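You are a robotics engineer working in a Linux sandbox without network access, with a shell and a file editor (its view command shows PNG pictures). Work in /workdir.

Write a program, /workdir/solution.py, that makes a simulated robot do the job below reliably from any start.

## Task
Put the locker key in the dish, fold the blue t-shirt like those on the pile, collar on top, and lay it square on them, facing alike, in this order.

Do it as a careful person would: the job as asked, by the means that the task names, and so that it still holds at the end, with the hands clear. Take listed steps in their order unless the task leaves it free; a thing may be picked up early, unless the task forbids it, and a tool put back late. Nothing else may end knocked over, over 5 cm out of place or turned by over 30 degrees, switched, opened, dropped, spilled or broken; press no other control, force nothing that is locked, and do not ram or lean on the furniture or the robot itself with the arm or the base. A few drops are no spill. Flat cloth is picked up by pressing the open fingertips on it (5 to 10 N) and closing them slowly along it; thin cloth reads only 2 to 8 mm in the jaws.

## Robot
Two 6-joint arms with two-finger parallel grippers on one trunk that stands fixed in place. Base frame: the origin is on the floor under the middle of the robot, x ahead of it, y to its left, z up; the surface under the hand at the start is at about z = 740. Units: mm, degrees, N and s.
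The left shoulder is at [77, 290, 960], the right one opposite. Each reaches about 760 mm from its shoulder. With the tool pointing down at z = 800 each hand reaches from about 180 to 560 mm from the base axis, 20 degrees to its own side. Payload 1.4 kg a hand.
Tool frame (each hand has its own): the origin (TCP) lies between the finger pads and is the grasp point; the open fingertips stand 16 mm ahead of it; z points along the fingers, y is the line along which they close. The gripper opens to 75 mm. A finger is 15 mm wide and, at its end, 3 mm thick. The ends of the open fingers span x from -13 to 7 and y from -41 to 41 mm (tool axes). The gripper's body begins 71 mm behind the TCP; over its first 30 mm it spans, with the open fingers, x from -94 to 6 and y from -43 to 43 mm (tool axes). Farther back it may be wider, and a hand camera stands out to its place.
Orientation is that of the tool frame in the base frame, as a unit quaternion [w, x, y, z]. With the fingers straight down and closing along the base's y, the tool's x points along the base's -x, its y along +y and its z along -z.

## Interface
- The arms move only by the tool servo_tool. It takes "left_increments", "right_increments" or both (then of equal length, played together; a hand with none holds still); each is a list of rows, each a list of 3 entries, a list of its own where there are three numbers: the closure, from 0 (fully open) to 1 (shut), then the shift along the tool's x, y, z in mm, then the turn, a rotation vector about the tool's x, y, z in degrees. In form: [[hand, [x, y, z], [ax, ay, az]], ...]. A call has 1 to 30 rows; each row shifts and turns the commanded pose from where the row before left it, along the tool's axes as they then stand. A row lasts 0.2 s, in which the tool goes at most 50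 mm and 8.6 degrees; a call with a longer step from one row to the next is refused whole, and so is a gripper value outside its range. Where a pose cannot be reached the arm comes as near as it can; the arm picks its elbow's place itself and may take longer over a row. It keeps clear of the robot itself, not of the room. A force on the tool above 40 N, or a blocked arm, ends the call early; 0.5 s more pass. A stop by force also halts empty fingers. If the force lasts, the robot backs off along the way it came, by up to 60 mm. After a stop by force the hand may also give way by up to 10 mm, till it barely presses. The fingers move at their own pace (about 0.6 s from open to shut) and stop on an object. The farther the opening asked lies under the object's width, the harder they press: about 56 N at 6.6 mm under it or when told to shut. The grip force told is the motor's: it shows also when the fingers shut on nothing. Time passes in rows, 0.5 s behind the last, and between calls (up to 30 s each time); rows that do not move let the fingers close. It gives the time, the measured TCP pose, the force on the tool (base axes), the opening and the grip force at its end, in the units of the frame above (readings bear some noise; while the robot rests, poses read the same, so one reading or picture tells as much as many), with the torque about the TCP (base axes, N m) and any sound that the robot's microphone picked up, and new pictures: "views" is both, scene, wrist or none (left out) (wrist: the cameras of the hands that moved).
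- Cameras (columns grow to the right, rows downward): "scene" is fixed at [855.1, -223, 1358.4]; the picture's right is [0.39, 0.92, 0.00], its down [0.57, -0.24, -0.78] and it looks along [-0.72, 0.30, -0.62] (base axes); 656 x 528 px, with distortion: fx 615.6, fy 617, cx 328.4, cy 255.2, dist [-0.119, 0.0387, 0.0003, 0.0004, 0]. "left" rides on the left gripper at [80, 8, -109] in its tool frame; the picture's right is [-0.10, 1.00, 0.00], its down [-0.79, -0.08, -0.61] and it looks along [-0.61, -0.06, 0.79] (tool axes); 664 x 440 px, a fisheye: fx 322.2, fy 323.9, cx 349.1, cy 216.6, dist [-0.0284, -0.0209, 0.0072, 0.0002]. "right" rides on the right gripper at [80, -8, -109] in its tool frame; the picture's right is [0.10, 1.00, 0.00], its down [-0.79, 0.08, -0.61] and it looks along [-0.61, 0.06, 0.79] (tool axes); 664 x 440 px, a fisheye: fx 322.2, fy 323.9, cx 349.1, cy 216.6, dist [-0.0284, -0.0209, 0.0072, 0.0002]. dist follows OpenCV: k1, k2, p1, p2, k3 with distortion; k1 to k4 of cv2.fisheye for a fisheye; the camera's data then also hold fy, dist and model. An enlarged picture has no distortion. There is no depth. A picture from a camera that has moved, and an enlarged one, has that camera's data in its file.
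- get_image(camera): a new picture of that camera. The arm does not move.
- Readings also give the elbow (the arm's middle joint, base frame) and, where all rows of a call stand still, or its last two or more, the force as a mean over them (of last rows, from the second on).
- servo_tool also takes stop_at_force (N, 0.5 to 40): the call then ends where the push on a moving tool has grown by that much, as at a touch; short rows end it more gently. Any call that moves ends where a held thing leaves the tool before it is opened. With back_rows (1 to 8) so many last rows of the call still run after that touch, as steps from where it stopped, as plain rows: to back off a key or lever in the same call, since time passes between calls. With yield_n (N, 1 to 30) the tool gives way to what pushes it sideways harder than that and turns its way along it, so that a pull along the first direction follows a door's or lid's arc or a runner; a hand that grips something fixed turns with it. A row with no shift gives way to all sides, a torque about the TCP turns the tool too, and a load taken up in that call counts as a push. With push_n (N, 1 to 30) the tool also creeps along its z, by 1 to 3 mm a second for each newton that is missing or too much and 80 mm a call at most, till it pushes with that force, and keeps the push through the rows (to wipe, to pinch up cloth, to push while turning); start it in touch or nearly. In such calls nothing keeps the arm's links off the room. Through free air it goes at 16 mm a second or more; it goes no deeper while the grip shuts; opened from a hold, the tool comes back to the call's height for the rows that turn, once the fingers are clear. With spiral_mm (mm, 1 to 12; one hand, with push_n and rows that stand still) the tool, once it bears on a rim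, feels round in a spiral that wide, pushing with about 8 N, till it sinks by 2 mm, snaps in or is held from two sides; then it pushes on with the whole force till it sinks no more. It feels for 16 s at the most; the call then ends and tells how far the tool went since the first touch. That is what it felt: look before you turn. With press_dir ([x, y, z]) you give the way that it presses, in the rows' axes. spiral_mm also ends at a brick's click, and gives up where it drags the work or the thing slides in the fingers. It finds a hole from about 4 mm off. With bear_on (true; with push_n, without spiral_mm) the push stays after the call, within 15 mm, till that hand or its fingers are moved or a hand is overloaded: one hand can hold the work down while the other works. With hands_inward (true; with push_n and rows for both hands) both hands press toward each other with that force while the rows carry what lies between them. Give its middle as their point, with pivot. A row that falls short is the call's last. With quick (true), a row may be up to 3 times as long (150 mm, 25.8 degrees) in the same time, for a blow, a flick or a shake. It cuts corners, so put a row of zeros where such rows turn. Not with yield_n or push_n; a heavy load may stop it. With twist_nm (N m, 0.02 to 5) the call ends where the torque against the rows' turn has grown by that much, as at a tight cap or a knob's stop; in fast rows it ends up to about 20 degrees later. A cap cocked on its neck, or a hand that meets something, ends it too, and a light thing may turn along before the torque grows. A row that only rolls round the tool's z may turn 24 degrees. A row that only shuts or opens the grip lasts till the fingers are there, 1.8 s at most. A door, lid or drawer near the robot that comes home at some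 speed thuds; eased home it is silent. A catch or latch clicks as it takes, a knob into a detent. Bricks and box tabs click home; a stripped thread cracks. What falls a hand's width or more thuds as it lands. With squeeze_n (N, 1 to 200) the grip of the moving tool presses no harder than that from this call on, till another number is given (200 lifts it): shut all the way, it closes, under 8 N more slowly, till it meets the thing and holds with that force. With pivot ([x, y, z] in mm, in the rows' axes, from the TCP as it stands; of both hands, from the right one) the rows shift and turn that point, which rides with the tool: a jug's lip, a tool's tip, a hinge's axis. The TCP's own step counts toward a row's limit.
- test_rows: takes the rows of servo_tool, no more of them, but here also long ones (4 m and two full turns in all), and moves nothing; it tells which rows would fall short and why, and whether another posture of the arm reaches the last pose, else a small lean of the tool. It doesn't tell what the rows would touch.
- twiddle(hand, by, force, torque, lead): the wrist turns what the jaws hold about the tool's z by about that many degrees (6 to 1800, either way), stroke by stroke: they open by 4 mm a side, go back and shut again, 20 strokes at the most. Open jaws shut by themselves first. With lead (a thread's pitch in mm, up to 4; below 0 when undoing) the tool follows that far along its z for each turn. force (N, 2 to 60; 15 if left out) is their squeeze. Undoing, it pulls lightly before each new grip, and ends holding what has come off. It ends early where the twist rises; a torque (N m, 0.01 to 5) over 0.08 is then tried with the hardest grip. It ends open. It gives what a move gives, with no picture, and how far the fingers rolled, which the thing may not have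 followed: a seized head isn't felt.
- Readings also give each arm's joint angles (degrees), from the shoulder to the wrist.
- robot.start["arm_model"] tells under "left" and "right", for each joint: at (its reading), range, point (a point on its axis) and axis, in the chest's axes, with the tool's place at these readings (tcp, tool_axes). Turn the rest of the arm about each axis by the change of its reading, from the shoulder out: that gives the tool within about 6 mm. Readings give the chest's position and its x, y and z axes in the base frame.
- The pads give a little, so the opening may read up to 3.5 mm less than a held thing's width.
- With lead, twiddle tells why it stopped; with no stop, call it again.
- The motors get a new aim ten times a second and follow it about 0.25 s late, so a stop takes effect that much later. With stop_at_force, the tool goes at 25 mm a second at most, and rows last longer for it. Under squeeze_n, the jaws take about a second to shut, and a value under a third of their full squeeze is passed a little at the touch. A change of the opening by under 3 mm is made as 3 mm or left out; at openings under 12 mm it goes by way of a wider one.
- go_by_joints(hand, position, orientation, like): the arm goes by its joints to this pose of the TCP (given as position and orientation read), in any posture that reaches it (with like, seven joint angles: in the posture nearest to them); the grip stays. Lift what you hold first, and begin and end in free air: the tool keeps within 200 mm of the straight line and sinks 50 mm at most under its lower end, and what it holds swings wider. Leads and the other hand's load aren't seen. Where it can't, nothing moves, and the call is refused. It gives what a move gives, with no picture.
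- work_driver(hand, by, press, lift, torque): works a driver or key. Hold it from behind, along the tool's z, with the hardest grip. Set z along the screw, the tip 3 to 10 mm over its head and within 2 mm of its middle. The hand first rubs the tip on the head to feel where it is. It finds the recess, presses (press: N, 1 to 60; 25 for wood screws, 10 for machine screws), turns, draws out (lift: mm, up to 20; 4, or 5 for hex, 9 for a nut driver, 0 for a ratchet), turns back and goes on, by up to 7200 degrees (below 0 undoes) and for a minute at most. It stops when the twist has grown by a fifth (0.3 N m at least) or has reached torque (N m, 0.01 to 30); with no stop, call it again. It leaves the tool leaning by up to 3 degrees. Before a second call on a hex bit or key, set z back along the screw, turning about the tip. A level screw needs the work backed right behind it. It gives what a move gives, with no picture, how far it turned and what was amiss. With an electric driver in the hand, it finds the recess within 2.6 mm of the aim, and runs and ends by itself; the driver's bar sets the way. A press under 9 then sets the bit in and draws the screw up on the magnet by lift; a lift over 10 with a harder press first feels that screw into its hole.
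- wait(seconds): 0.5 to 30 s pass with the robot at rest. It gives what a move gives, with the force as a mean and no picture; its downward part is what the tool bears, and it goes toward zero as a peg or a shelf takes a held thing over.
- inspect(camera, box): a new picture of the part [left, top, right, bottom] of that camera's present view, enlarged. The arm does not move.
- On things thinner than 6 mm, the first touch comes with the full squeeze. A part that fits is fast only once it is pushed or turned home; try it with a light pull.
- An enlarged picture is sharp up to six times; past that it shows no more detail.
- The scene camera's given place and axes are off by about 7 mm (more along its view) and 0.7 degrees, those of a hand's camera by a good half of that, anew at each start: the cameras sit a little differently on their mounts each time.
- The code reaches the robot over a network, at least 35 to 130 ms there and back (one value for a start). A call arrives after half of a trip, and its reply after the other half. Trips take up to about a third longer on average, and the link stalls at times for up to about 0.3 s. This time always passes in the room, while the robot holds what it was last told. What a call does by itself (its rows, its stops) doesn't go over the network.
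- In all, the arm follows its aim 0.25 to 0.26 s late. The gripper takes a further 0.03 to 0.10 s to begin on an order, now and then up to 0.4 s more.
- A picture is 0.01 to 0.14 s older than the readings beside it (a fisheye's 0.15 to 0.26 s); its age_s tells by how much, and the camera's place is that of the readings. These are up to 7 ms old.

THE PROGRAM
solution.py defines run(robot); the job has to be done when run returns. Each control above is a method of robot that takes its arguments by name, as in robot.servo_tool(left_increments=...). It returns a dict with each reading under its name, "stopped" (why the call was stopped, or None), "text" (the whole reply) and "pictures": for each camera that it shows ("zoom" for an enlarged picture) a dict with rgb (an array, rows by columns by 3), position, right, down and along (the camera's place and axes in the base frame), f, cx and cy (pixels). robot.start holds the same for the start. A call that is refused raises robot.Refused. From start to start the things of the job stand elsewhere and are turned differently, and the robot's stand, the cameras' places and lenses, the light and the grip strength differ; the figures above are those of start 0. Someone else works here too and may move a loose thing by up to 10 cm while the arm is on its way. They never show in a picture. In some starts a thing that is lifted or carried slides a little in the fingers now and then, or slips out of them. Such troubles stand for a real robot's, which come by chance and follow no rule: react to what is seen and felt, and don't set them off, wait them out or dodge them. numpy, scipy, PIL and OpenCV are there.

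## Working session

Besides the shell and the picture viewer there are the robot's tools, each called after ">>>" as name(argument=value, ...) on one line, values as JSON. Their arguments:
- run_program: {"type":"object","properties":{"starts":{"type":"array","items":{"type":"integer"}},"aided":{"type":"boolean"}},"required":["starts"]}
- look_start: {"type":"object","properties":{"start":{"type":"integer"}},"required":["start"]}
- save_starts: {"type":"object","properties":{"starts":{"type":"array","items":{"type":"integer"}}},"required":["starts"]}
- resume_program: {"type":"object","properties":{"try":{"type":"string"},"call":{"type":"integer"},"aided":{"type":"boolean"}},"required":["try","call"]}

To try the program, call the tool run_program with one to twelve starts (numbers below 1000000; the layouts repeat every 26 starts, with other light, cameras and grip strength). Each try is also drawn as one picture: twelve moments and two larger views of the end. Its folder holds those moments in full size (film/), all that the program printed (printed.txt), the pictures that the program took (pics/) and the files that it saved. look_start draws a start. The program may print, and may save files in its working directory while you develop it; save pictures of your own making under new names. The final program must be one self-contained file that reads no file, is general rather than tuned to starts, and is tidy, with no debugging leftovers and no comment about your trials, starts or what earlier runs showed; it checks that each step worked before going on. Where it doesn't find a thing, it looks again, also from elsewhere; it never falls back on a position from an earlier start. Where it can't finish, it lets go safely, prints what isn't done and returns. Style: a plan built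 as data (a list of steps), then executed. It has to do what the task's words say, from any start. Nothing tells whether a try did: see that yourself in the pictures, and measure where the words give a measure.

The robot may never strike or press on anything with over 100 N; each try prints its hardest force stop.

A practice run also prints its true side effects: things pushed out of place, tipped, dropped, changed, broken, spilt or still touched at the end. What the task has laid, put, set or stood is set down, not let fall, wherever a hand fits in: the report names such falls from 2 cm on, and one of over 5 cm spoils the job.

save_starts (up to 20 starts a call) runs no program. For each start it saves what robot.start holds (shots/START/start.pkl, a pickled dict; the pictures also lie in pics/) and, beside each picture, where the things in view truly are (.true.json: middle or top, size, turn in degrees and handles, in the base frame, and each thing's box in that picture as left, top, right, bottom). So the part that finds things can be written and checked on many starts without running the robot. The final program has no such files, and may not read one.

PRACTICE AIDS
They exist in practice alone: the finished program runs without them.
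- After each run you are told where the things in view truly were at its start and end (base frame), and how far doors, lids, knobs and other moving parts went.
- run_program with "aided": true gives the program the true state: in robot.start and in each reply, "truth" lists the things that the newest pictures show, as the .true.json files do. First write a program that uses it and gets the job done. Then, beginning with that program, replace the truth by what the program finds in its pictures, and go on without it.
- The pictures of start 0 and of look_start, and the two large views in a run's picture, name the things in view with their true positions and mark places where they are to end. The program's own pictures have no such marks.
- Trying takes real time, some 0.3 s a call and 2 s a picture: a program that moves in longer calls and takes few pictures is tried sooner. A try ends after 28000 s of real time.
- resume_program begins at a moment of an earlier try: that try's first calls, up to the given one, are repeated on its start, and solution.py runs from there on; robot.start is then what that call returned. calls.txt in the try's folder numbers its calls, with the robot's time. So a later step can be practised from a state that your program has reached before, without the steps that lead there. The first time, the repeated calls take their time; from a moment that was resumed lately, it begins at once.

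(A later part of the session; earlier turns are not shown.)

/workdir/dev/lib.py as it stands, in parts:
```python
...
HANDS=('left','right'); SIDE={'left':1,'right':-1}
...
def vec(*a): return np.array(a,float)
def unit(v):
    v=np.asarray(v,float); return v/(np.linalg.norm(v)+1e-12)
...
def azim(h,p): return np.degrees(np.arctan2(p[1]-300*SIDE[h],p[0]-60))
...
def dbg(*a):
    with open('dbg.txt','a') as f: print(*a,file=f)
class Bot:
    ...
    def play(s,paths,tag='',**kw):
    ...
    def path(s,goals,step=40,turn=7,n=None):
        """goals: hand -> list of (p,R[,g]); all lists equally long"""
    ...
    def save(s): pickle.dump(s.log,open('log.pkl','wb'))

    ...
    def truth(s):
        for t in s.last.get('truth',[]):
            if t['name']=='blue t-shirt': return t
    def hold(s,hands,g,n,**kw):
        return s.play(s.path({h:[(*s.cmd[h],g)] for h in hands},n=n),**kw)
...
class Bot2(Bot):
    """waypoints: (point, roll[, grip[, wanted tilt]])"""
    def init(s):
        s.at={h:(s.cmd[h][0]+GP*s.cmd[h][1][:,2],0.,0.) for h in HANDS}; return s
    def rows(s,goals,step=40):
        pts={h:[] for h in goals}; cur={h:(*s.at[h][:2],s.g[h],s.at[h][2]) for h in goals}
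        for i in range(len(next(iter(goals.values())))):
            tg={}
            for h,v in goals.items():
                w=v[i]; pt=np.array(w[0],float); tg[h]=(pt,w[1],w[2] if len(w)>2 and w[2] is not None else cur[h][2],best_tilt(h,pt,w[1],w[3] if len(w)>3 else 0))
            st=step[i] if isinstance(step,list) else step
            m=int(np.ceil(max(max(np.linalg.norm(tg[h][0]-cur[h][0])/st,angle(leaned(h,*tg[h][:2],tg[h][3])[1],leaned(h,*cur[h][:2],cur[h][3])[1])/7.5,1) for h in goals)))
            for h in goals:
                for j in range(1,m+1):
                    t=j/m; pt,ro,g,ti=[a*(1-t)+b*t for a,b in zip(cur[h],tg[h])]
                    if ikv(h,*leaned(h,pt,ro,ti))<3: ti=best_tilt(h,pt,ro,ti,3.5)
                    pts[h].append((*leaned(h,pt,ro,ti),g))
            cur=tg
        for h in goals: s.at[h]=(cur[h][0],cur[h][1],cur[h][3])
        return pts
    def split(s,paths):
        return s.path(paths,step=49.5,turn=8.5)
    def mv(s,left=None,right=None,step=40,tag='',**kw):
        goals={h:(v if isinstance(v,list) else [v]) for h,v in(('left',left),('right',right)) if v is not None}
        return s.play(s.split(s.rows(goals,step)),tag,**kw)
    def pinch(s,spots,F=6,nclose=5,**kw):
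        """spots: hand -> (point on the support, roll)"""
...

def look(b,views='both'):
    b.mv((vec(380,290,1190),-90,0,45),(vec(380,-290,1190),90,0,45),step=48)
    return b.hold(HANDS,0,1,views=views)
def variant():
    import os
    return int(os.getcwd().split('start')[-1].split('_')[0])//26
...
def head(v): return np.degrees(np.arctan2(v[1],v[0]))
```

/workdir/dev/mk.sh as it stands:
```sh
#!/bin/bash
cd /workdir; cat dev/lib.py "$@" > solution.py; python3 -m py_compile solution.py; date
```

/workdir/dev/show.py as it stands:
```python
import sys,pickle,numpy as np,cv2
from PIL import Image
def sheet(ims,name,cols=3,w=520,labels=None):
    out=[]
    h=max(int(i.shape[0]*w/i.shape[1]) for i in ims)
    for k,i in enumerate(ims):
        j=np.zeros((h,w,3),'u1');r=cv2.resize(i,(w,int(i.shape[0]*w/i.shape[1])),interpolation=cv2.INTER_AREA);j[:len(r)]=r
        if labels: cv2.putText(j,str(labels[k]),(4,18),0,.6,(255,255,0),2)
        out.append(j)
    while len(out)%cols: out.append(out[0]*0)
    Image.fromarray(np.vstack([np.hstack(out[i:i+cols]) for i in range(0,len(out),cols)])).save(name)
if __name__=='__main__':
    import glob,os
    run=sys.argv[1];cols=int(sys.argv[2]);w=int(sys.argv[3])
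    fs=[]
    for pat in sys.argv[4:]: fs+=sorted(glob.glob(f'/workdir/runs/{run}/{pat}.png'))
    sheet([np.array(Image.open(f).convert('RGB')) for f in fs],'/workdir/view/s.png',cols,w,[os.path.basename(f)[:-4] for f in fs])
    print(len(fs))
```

View /workdir/view/s.png

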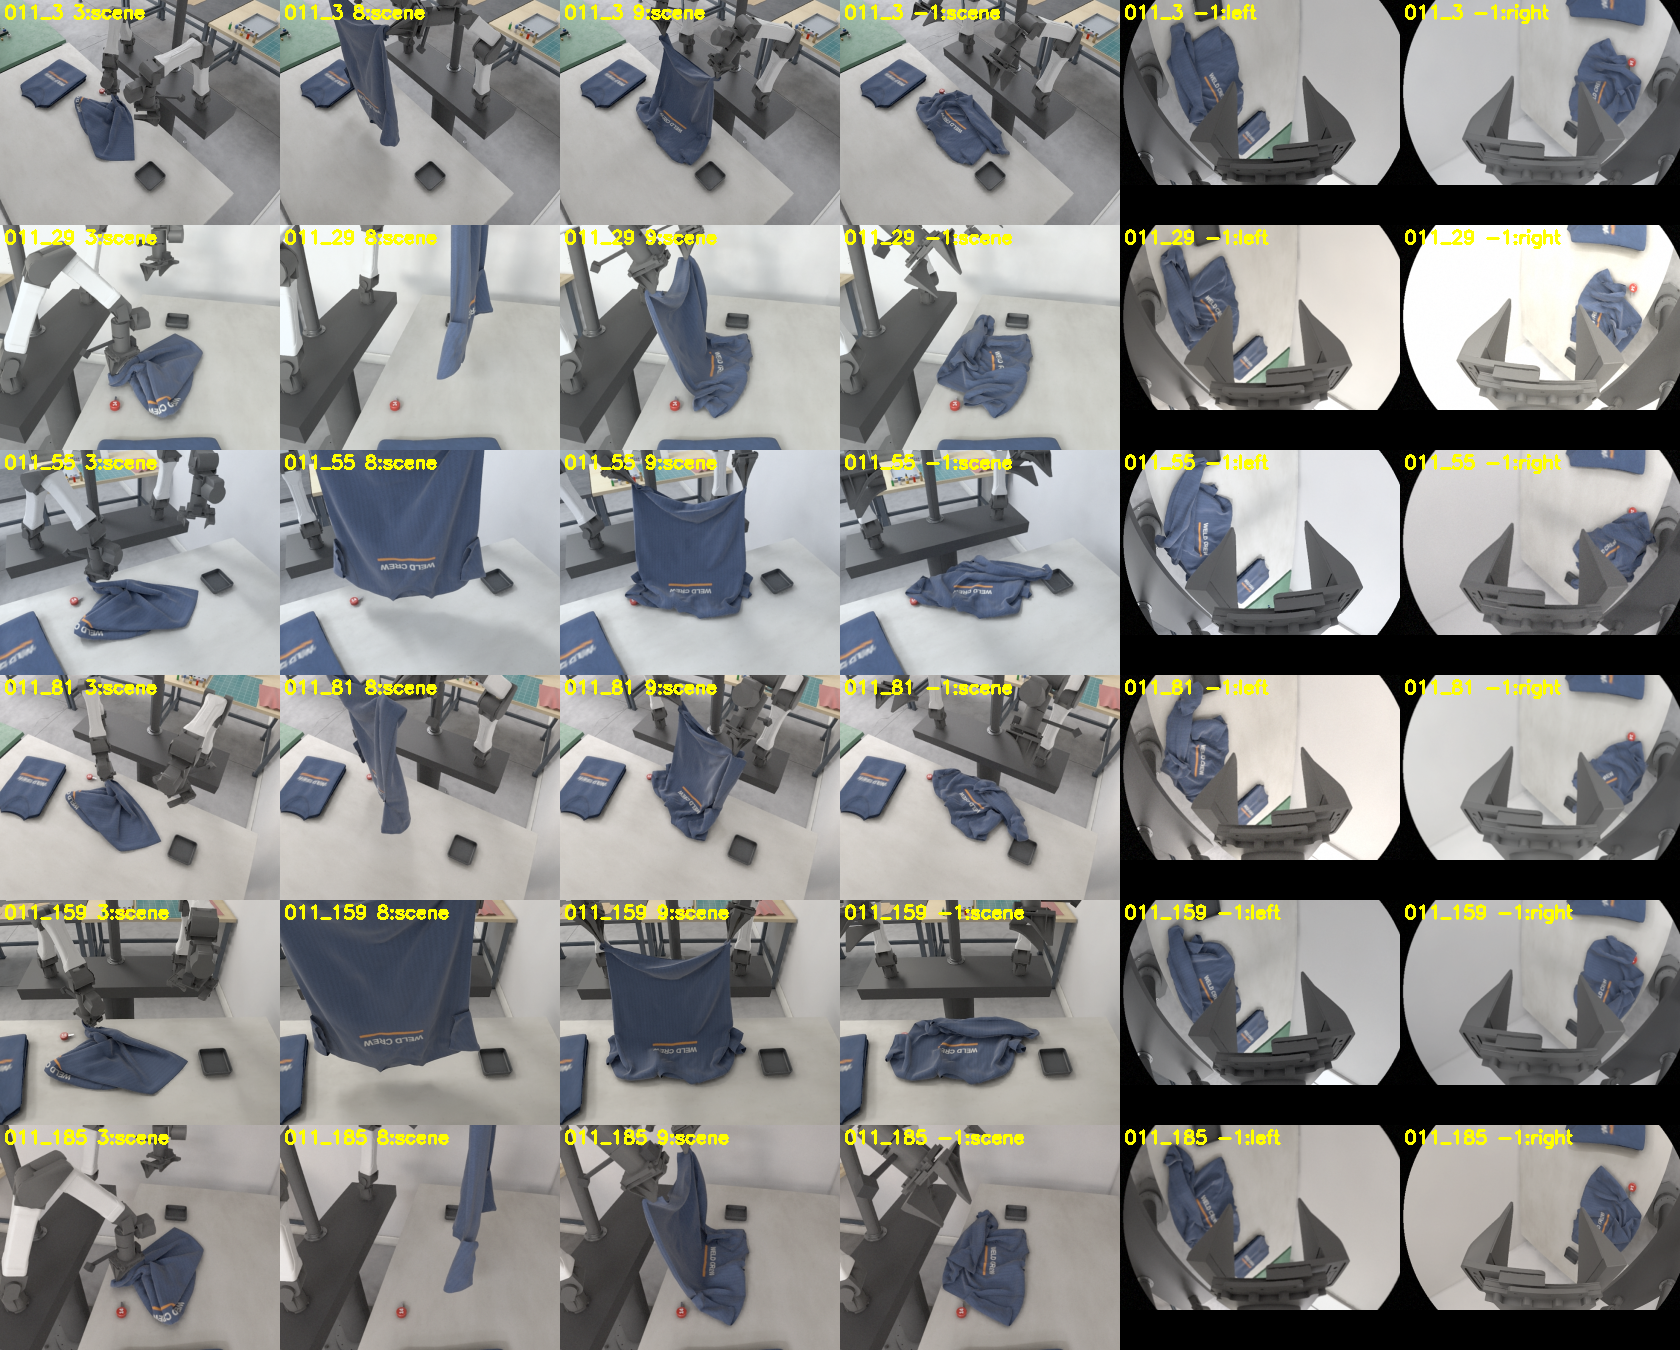

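```bash
cd /workdir; for s in 3 29 55 81 159 185; do grep -a "^{" runs/011_start$s/dbg.txt | sed -n 2,3p | sed 's/.*own_corners/own/' ; done; python3 dev/v.py 011_start55,011_start159 3 560 8:scene 9:scene -1:scene
```

```text
own': [[516.0, 208.0, 1413.0], [505.0, -183.0, 1446.0], [498.0, -217.0, 884.0], [536.0, 185.0, 933.0]], 'lies_open': 0.1, 'neck': [511.0, 56.0, 803.0]}
own': [[283.0, 211.0, 1108.0], [296.0, -185.0, 1118.0], [479.0, -237.0, 753.0], [512.0, 214.0, 751.0]], 'lies_open': 0.4, 'neck': [520.0, 49.0, 742.0]}
own': [[527.0, 180.0, 1367.0], [500.0, -155.0, 1452.0], [520.0, -169.0, 888.0], [564.0, 140.0, 930.0]], 'lies_open': 0.1, 'neck': [508.0, 83.0, 809.0]}
own': [[266.0, 180.0, 1055.0], [300.0, -151.0, 1118.0], [494.0, -200.0, 755.0], [522.0, 133.0, 758.0]], 'lies_open': 0.36, 'neck': [514.0, 67.0, 742.0]}
own': [[518.0, 158.0, 1411.0], [342.0, -198.0, 1449.0], [327.0, -229.0, 886.0], [552.0, 159.0, 929.0]], 'lies_open': 0.11, 'neck': [443.0, 8.0, 795.0]}
own': [[325.0, 266.0, 1137.0], [171.0, -85.0, 1151.0], [319.0, -202.0, 764.0], [469.0, 248.0, 743.0]], 'lies_open': 0.37, 'neck': [431.0, 14.0, 742.0]}
own': [[501.0, 141.0, 1370.0], [356.0, -170.0, 1448.0], [333.0, -200.0, 884.0], [553.0, 81.0, 923.0]], 'lies_open': 0.11, 'neck': [454.0, 36.0, 797.0]}
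own': [[300.0, 258.0, 1096.0], [185.0, -58.0, 1146.0], [327.0, -184.0, 763.0], [493.0, 125.0, 753.0]], 'lies_open': 0.34, 'neck': [440.0, 36.0, 742.0]}
own': [[520.0, 199.0, 1406.0], [504.0, -183.0, 1445.0], [520.0, -209.0, 883.0], [541.0, 219.0, 923.0]], 'lies_open': 0.1, 'neck': [509.0, 41.0, 791.0]}
own': [[278.0, 203.0, 1134.0], [296.0, -185.0, 1153.0], [459.0, -253.0, 747.0], [410.0, 267.0, 741.0]], 'lies_open': 0.39, 'neck': [501.0, 21.0, 742.0]}
own': [[518.0, 166.0, 1375.0], [507.0, -153.0, 1447.0], [524.0, -183.0, 882.0], [571.0, 137.0, 930.0]], 'lies_open': 0.1, 'neck': [518.0, 87.0, 808.0]}
own': [[270.0, 163.0, 1073.0], [297.0, -153.0, 1135.0], [509.0, -191.0, 756.0], [497.0, 130.0, 751.0]], 'lies_open': 0.35, 'neck': [502.0, 63.0, 742.0]}
```

View /workdir/view/s.png

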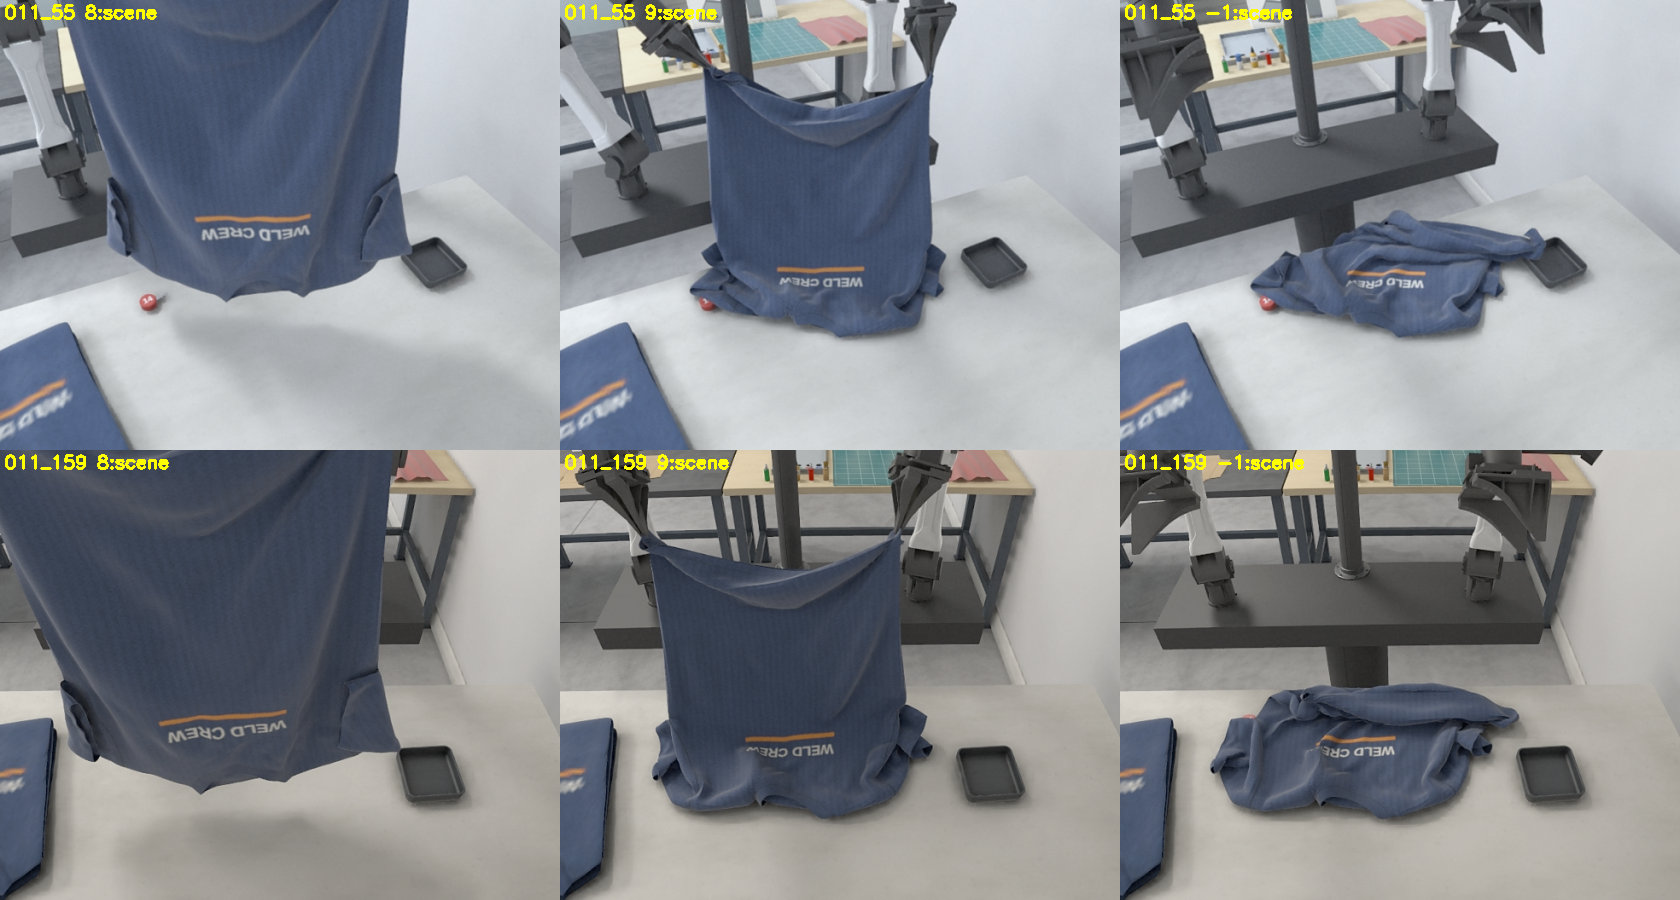

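```bash
cd /workdir; cat > dev/chain.py <<'E'
import numpy as np, cv2
from scipy.linalg import solve_banded
def sim(rows,L=600,n=24,mu=.7,drag=0.004,lb=18,lin=0.5,dt=.002,init=None,settle=.6,x_e=-1e9):
    """rows: hand (x,z above table) every 0.2 s. returns shapes at each row"""
    h=L/n; g=9810.; rows=np.array(rows,float)
    P=np.c_[np.full(n+1,rows[0,0]),rows[0,1]-h*np.arange(n+1)] if init is None else init.copy()
    V=P*0; out=[]; hand=rows[0].copy(); hv=np.zeros(2); B=g*lb**3/h**4
    T=(len(rows)-1)*.2+settle; w=np.ones(n+1); w[0]=0
    for k in range(int(T/dt)):
        t=k*dt; aim=np.array([np.interp(t,.2*np.arange(len(rows)),rows[:,i]) for i in(0,1)])
        hv+=dt*(196*(aim-hand)-28*hv); hand=hand+hv*dt
        tg=np.gradient(P,axis=0); tg/=np.linalg.norm(tg,axis=1,keepdims=True)+1e-9; nr=tg[:,::-1]*[1,-1]
        vn=(V*nr).sum(1,keepdims=True); A=np.array([0,-g])-drag*vn*abs(vn)*nr-lin*V
        c=P[:-2]-2*P[1:-1]+P[2:]; A[:-2]-=B*c;A[1:-1]+=2*B*c;A[2:]-=B*c
        Q=P+dt*(V+dt*A); Q[0]=hand; pen=np.zeros(n+1); used=np.zeros(n+1)
        for it in range(3):
            d=Q[1:]-Q[:-1]; l=np.linalg.norm(d,axis=1); u=d/l[:,None]
            ab=np.zeros((3,n)); ab[1]=w[1:]+w[:-1]+1e-4; o=-w[1:-1]*(u[1:]*u[:-1]).sum(1); ab[0,1:]=o; ab[2,:-1]=o
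            lam=solve_banded((1,1),ab,l-h,check_finite=False)[:,None]*u
            Q[:-1]+=w[:-1,None]*lam; Q[1:]-=w[1:,None]*lam
            p=np.maximum(0,-Q[:,1])*(Q[:,0]>x_e)*(Q[:,1]>-15); Q[:,1]+=p; pen+=p
            s=Q[:,0]-P[:,0]-used; f=np.clip(-s,-mu*pen,mu*pen); Q[:,0]+=f-used; used=f
        V=(Q-P)/dt; P=Q
        if k%100==99: out.append(P.copy())
    return out
def draw(outs,name,cols=4):
    ims=[]
    for lab,out in outs:
        im=np.full((380,420,3),255,'u1'); f=lambda P:np.c_[(P[:,0]-100)/2,365-P[:,1]/2].astype(int)
        for x in range(200,950,100): cv2.putText(im,str(x//100),((x-100)//2-4,378),0,.4,(0,0,0))
        for i,P in enumerate(out):
            c=i/len(out); Pz=P.copy()
            if i==len(out)-1: Pz[:,1]+=np.arange(len(P))[::-1]*1.2
            cv2.polylines(im,[f(Pz)],False,(int(255*(1-c)),120,int(255*c)) if i<len(out)-1 else (0,0,0),1 if i<len(out)-1 else 2)
        cv2.putText(im,lab,(5,15),0,.5,(0,0,0)); ims.append(im)
    while len(ims)%cols: ims.append(ims[0]*0)
    cv2.imwrite(name,np.vstack([np.hstack(ims[i:i+cols]) for i in range(0,len(ims),cols)]))
def way(pts,step=40):
    out=[np.array(pts[0],float)]
    for p in pts[1:]:
        st=p[2] if len(p)>2 else step; p=np.array(p[:2],float); a=out[-1]; m=max(1,int(np.ceil(np.linalg.norm(p-a)/st)))
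        out+=[a+(p-a)*k/m for k in range(1,m+1)]
    return out
E
cat > dev/t.py <<'E'
import sys; sys.path.insert(0,'/workdir/dev')
from chain import *
C={'45':[(560,620),(290,350)],
'drag':[(620,620),(600,570),(440,530),(330,330)],
'fl1':[(300,660),(600,630,150),(560,520,150),(330,300,130)],
'fl2':[(300,660),(600,630,100),(600,630),(500,450,150),(330,280,100)],
'fl3':[(380,660),(600,630,110),(480,380,140),(330,280,60)],
'sw':[(380,660),(620,620,49),(600,560,49),(330,300,49)]}
o=[]
for dr in(0.0005,0.004):
  for k,w in C.items(): o.append((f'{k} {dr}',sim(way(w),drag=dr)))
draw(o,'/workdir/view/s.png',4)
E
time python3 dev/t.py
```

```text
real	0m4.067s
user	0m4.082s
sys	0m0.068s
```

View /workdir/view/s.png

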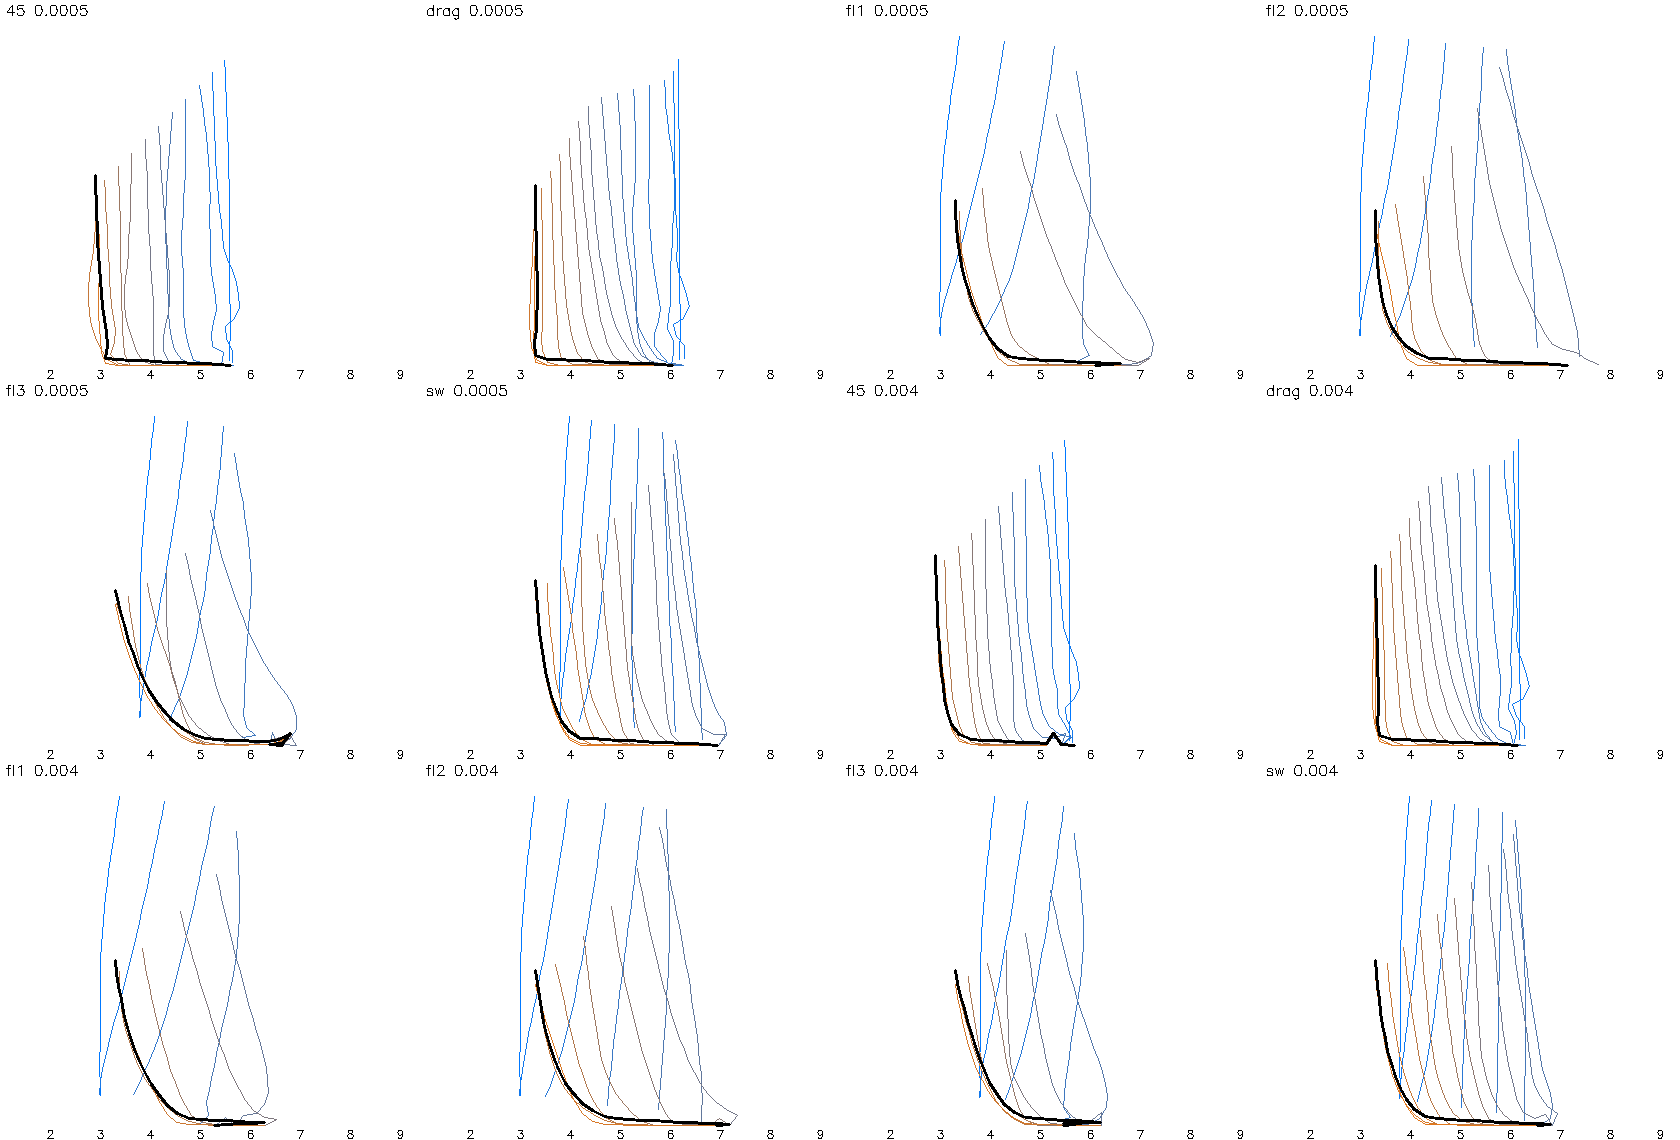

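```bash
cd /workdir; cat > dev/t.py <<'E'
import sys; sys.path.insert(0,'/workdir/dev')
from chain import *
sw=[(350,660),(570,620,49),(550,560,49),(400,450,49)]
C={'a':sw+[(380,380),(520,260),(500,180),(400,110),(300,20)],
'b':sw+[(400,380),(500,300),(420,210),(480,150),(310,20)],
'c':sw+[(440,400),(450,150),(310,20)],
'd':sw+[(360,380),(540,250),(310,20)]}
o=[]
for lb,dr in((14,0.001),(20,0.001),(17,.004)):
  for k,w in C.items(): o.append((f'{k} {dr} {lb}',sim(way(w,30),drag=dr,lb=lb)))
draw(o,'/workdir/view/s.png',4)
E
time python3 dev/t.py
```

```text
real	0m10.709s
user	0m10.822s
sys	0m0.064s
```

View /workdir/view/s.png

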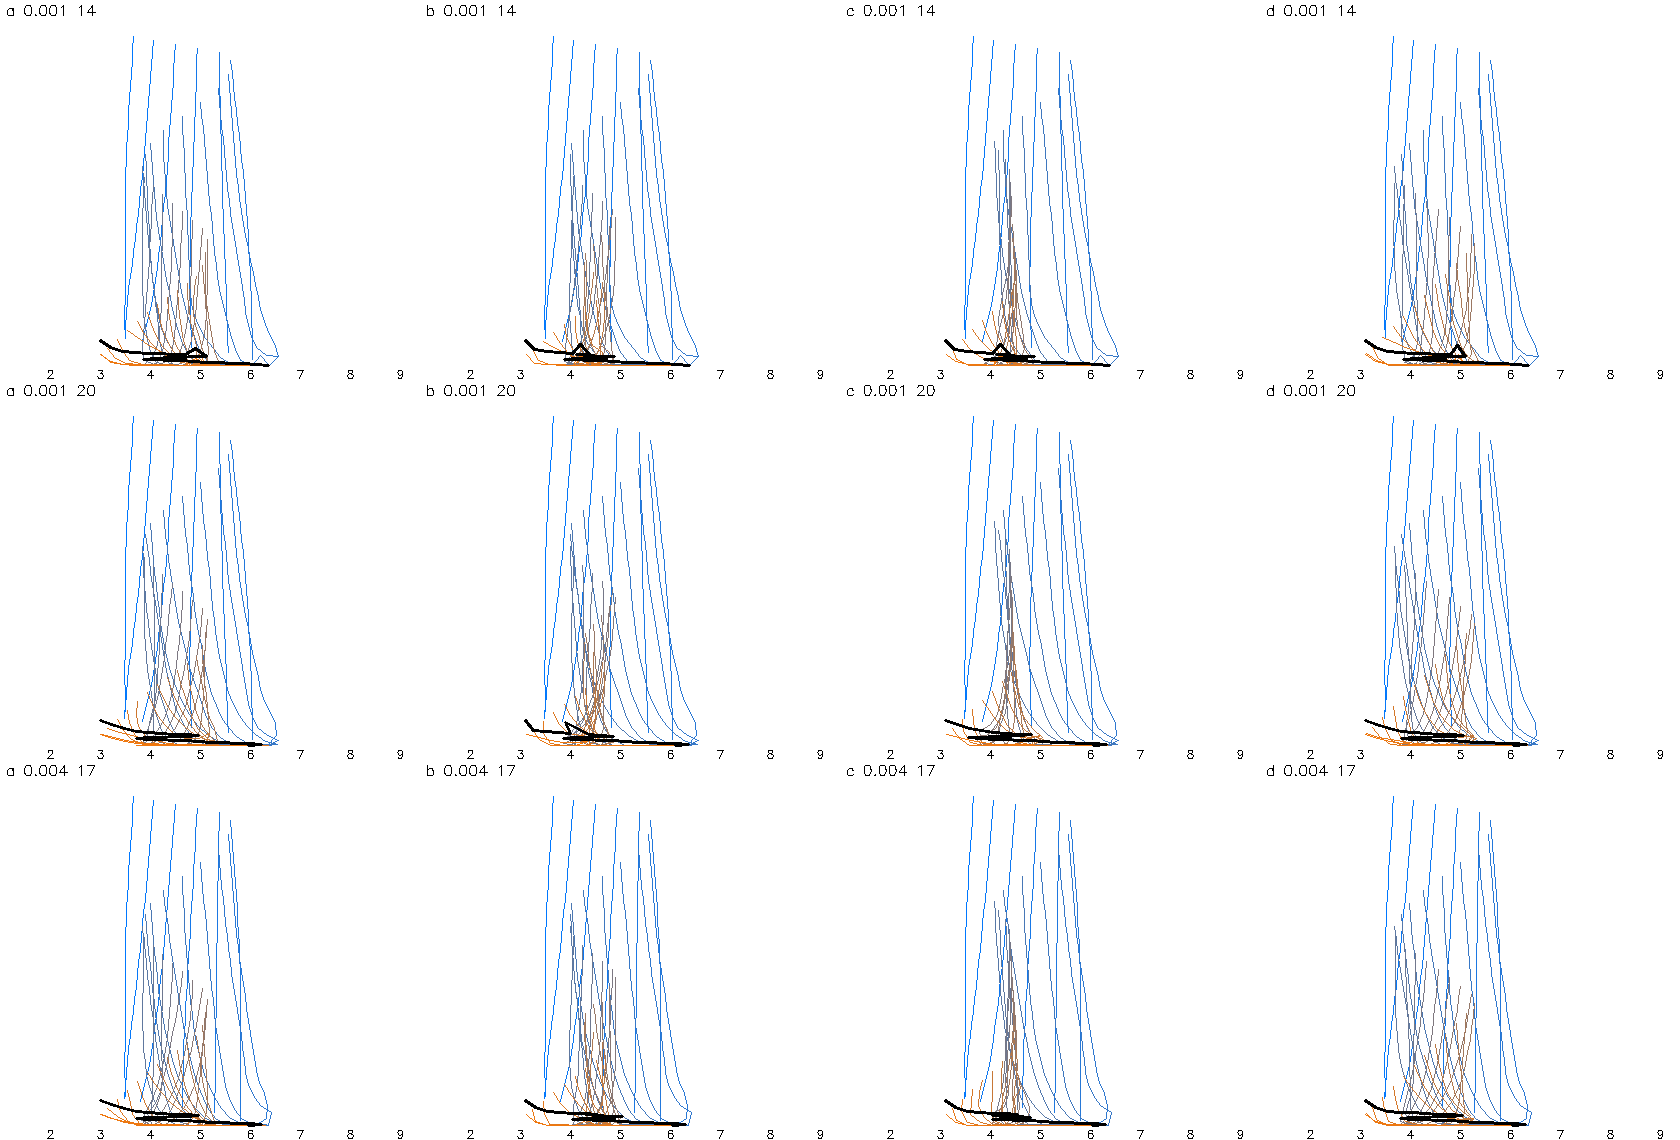

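```bash
cd /workdir; python3 - <<'E'
s=open('dev/lib.py').read()
s=s.replace("b.mv((vec(380,290,1190),-90,0,45),(vec(380,-290,1190),90,0,45),step=48)","b.mv((vec(420,y+170,1190),-90,0,45),(vec(420,y-170,1190),90,0,45),step=48)").replace("def look(b,views='both'):","def look(b,views='both',y=0):")
s=s.replace("def split(s,paths):\n        return s.path(paths,step=49.5,turn=8.5)","def split(s,paths,k=1):\n        return s.path(paths,step=49.5*k,turn=8.5*k)")
s=s.replace("return s.play(s.split(s.rows(goals,step)),tag,**kw)","k=3 if kw.get('quick') else 1\n        return s.play(s.split(s.rows(goals,step,k),k),tag,**kw)")
s=s.replace("def rows(s,goals,step=40):","def rows(s,goals,step=40,k=1):").replace("cur[h][3])[1])/7.5,1)","cur[h][3])[1])/(8*k),1)")
open('dev/lib.py','w').write(s)
E
cat > dev/fake.py <<'E'
import sys,os,pickle,tempfile,numpy as np
from scipy.spatial.transform import Rotation as Rot
src=open('/workdir/solution.py').read()
class Fake:
    class Refused(Exception): pass
    def __init__(s,n,ref):
        s.start=pickle.load(open(f'/workdir/shots/{n%26}/start.pkl','rb')); s.s=dict(s.start); s.ref=ref; s.n=0; s.s['truth']=ref[0].get('truth',[]) if ref else []; s.start['truth']=s.s['truth']
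    def servo_tool(s,**k):
        r=dict(s.s); q=3 if k.get('quick') else 1
        for h in('left','right'):
            rows=k.get(h+'_increments')
            if not rows: continue
            assert len(rows)<=30
            p=np.array(r[h+'_position']); R=Rot.from_quat(np.roll(r[h+'_orientation'],-1))
            for g,d,a in rows:
                assert 0<=g<=1 and np.linalg.norm(d)<=50*q and np.linalg.norm(a)<=8.6*q,(g,d,a)
                p=p+R.apply(d); R=R*Rot.from_rotvec(np.radians(a))
            r[h+'_position']=p.tolist(); r[h+'_orientation']=np.roll(R.as_quat(),1).tolist(); r[h+'_finger_gap']=max(3,75*(1-g)); n=len(rows)
        r['t']=round(r['t']+.2*n+.6,1); r['stopped']=None; r['text']=f'rows {n}'; s.n+=1
        if s.ref and s.n<len(s.ref):
            r['truth']=s.ref[s.n].get('truth',r['truth'])
        s.s=r; return dict(r)
if __name__=='__main__':
    ref=pickle.load(open(f'/workdir/runs/{sys.argv[1]}/log.pkl','rb'))
    for n in map(int,sys.argv[2:]):
        d=tempfile.mkdtemp()+f'/start{n}'; os.makedirs(d); os.chdir(d); g={}
        exec(src,g); g['run'](Fake(n,ref)); print('==',n)
        for l in open('dbg.txt'):
            if l[0]=='#': print(l.split('|')[0],l.split('|')[1].split(' e[')[0],l.split('|')[2].split(' e[')[0],l.split('[')[-1].strip())
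            elif l[0]!='{': print(l.strip()[:200])
E
cat > dev/e7.py <<'E'
def hem_hang(b):
    N=vec(305,256,740); a=azim('right',N)
    b.mv([(vec(330,400,1000),20,0),(vec(250,560,1000),50,0)],[(vec(330,-50,950),45,.4),(N+70*Z,a,.4)],step=48)
    b.pinch({'right':(N,a)})
    b.mv([(vec(250,560,1000),50),(vec(330,400,1000),20),(vec(440,290,900),-20,.4)],[(N+40*Z,a),(vec(300,50,800),55),(vec(310,-120,800),45)],step=45,views='scene')
    T=b.truth(); F=vec(*T['own_corners'][0]); F[2]=740
    d=unit((vec(310,-120,740)-F)); inw=np.cross(Z,d)
    P=F+d*22+inw*22; ro=head(-d)-90
    b.mv((P+70*Z,ro,.4),step=48)
    b.pinch({'left':(P,ro)})
def run(robot):
    b=Bot2(robot).init(); v=variant()
    hem_hang(b)
    W=[435,460][v%2]; yc=40
    def both(cs,**kw):
        return b.mv([(vec(c[0],yc+W/2,745+c[1]),0) for c in cs],[(vec(c[0],yc-W/2,745+c[1]),0) for c in cs],step=[c[2] if len(c)>2 else 35 for c in cs],**kw)
    k=v//2%3
    x0=[560,380,330][k]
    both([(430,250,48),(x0,560,48),(x0,670,40)])
    b.hold(HANDS,1,3,views='scene'); dbg(b.truth())
    land=[[(620,620,30),(600,570),(440,530)],[(590,620,48),(570,560,48),(410,450,48)],[(570,630,81),(570,629),(480,470,120),(400,430,60)]][k]
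    zl=[[(430,400),(440,150),(300,25)],[(360,380),(540,250),(300,25)]][v//6]
    both(land+zl,views='scene',**({'quick':True} if k==2 else {})); dbg(b.truth())
    l,r=b.at['left'][0],b.at['right'][0]
    b.mv([(l+2*Z,0,.6),(l+vec(0,0,100),0)],[(r+2*Z,0,.6),(r+vec(0,0,100),0)])
    look(b)
    dbg(b.truth())
    b.save()
E
dev/mk.sh dev/e7.py; python3 dev/fake.py 011_start3 3 55 107
```

```text
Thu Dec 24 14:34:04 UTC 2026
== 3
#1 t=3.4  (0.0s)   l [ 249.4  559.2 1012. ]  r [302.4 250.1 820.1] 'rows 14']
#2 t=6.6 pinch (0.0s)   l [ 249.4  559.2 1012. ]  r [294.  231.  720.4] 'rows 13']
#3 t=9.8  (0.0s)   l [440. 290. 912.]  r [ 310. -120.  812.] 'rows 13']
#4 t=11.0  (0.0s)   l [490.6 248.1 822. ]  r [ 310. -120.  812.] 'rows 3']
#5 t=14.2 pinch (0.0s)   l [480.6 248.7 741.2]  r [ 310. -120.  812.] 'rows 13']
#6 t=18.8  (0.0s)   l [ 548.3  258.5 1412.4]  r [ 548.6 -180.3 1412.4] 'rows 20']
#7 t=20.0  (0.0s)   l [ 548.3  258.5 1412.4]  r [ 548.6 -180.3 1412.4] 'rows 3']
#8 t=26.2  (0.0s)   l [300.  257.5 782. ]  r [ 300.  -177.5  782. ] 'rows 28']
#9 t=27.6  (0.0s)   l [300.  257.5 882. ]  r [ 300.  -177.5  882. ] 'rows 4']
#10 t=30.8  (0.0s)   l [ 412.   172.9 1198.5]  r [ 412.  -172.9 1198.5] 'rows 13']
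#11 t=31.6  (0.0s)   l [ 412.   172.9 1198.5]  r [ 412.  -172.9 1198.5] 'rows 1']
== 55
#1 t=3.4  (0.0s)   l [ 249.4  559.2 1012. ]  r [302.4 250.1 820.1] 'rows 14']
#2 t=6.6 pinch (0.0s)   l [ 249.4  559.2 1012. ]  r [294.  231.  720.4] 'rows 13']
#3 t=9.8  (0.0s)   l [440. 290. 912.]  r [ 310. -120.  812.] 'rows 13']
#4 t=11.0  (0.0s)   l [490.6 248.1 822. ]  r [ 310. -120.  812.] 'rows 3']
#5 t=14.2 pinch (0.0s)   l [480.6 248.7 741.2]  r [ 310. -120.  812.] 'rows 13']
#6 t=18.6  (0.0s)   l [ 368.1  259.1 1415. ]  r [ 368.8 -181.8 1415. ] 'rows 19']
#7 t=19.8  (0.0s)   l [ 368.1  259.1 1415. ]  r [ 368.8 -181.8 1415. ] 'rows 3']
#8 t=26.0  (0.0s)   l [300.  257.5 782. ]  r [ 300.  -177.5  782. ] 'rows 28']
#9 t=27.4  (0.0s)   l [300.  257.5 882. ]  r [ 300.  -177.5  882. ] 'rows 4']
#10 t=30.6  (0.0s)   l [ 412.   172.9 1198.5]  r [ 412.  -172.9 1198.5] 'rows 13']
#11 t=31.4  (0.0s)   l [ 412.   172.9 1198.5]  r [ 412.  -172.9 1198.5] 'rows 1']
== 107
#1 t=3.4  (0.0s)   l [ 249.4  559.2 1012. ]  r [302.4 250.1 820.1] 'rows 14']
#2 t=6.6 pinch (0.0s)   l [ 249.4  559.2 1012. ]  r [294.  231.  720.4] 'rows 13']
#3 t=9.8  (0.0s)   l [440. 290. 912.]  r [ 310. -120.  812.] 'rows 13']
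#4 t=11.0  (0.0s)   l [490.6 248.1 822. ]  r [ 310. -120.  812.] 'rows 3']
#5 t=14.2 pinch (0.0s)   l [480.6 248.7 741.2]  r [ 310. -120.  812.] 'rows 13']
#6 t=18.6  (0.0s)   l [ 318.1  259.4 1415. ]  r [ 319.1 -182.5 1415. ] 'rows 19']
#7 t=19.8  (0.0s)   l [ 318.1  259.4 1415. ]  r [ 319.1 -182.5 1415. ] 'rows 3']
#8 t=25.4  (0.0s)   l [300.  257.5 782. ]  r [ 300.  -177.5  782. ] 'rows 25']
#9 t=26.8  (0.0s)   l [300.  257.5 882. ]  r [ 300.  -177.5  882. ] 'rows 4']
#10 t=30.0  (0.0s)   l [ 412.   172.9 1198.5]  r [ 412.  -172.9 1198.5] 'rows 13']
#11 t=30.8  (0.0s)   l [ 412.   172.9 1198.5]  r [ 412.  -172.9 1198.5] 'rows 1']
```

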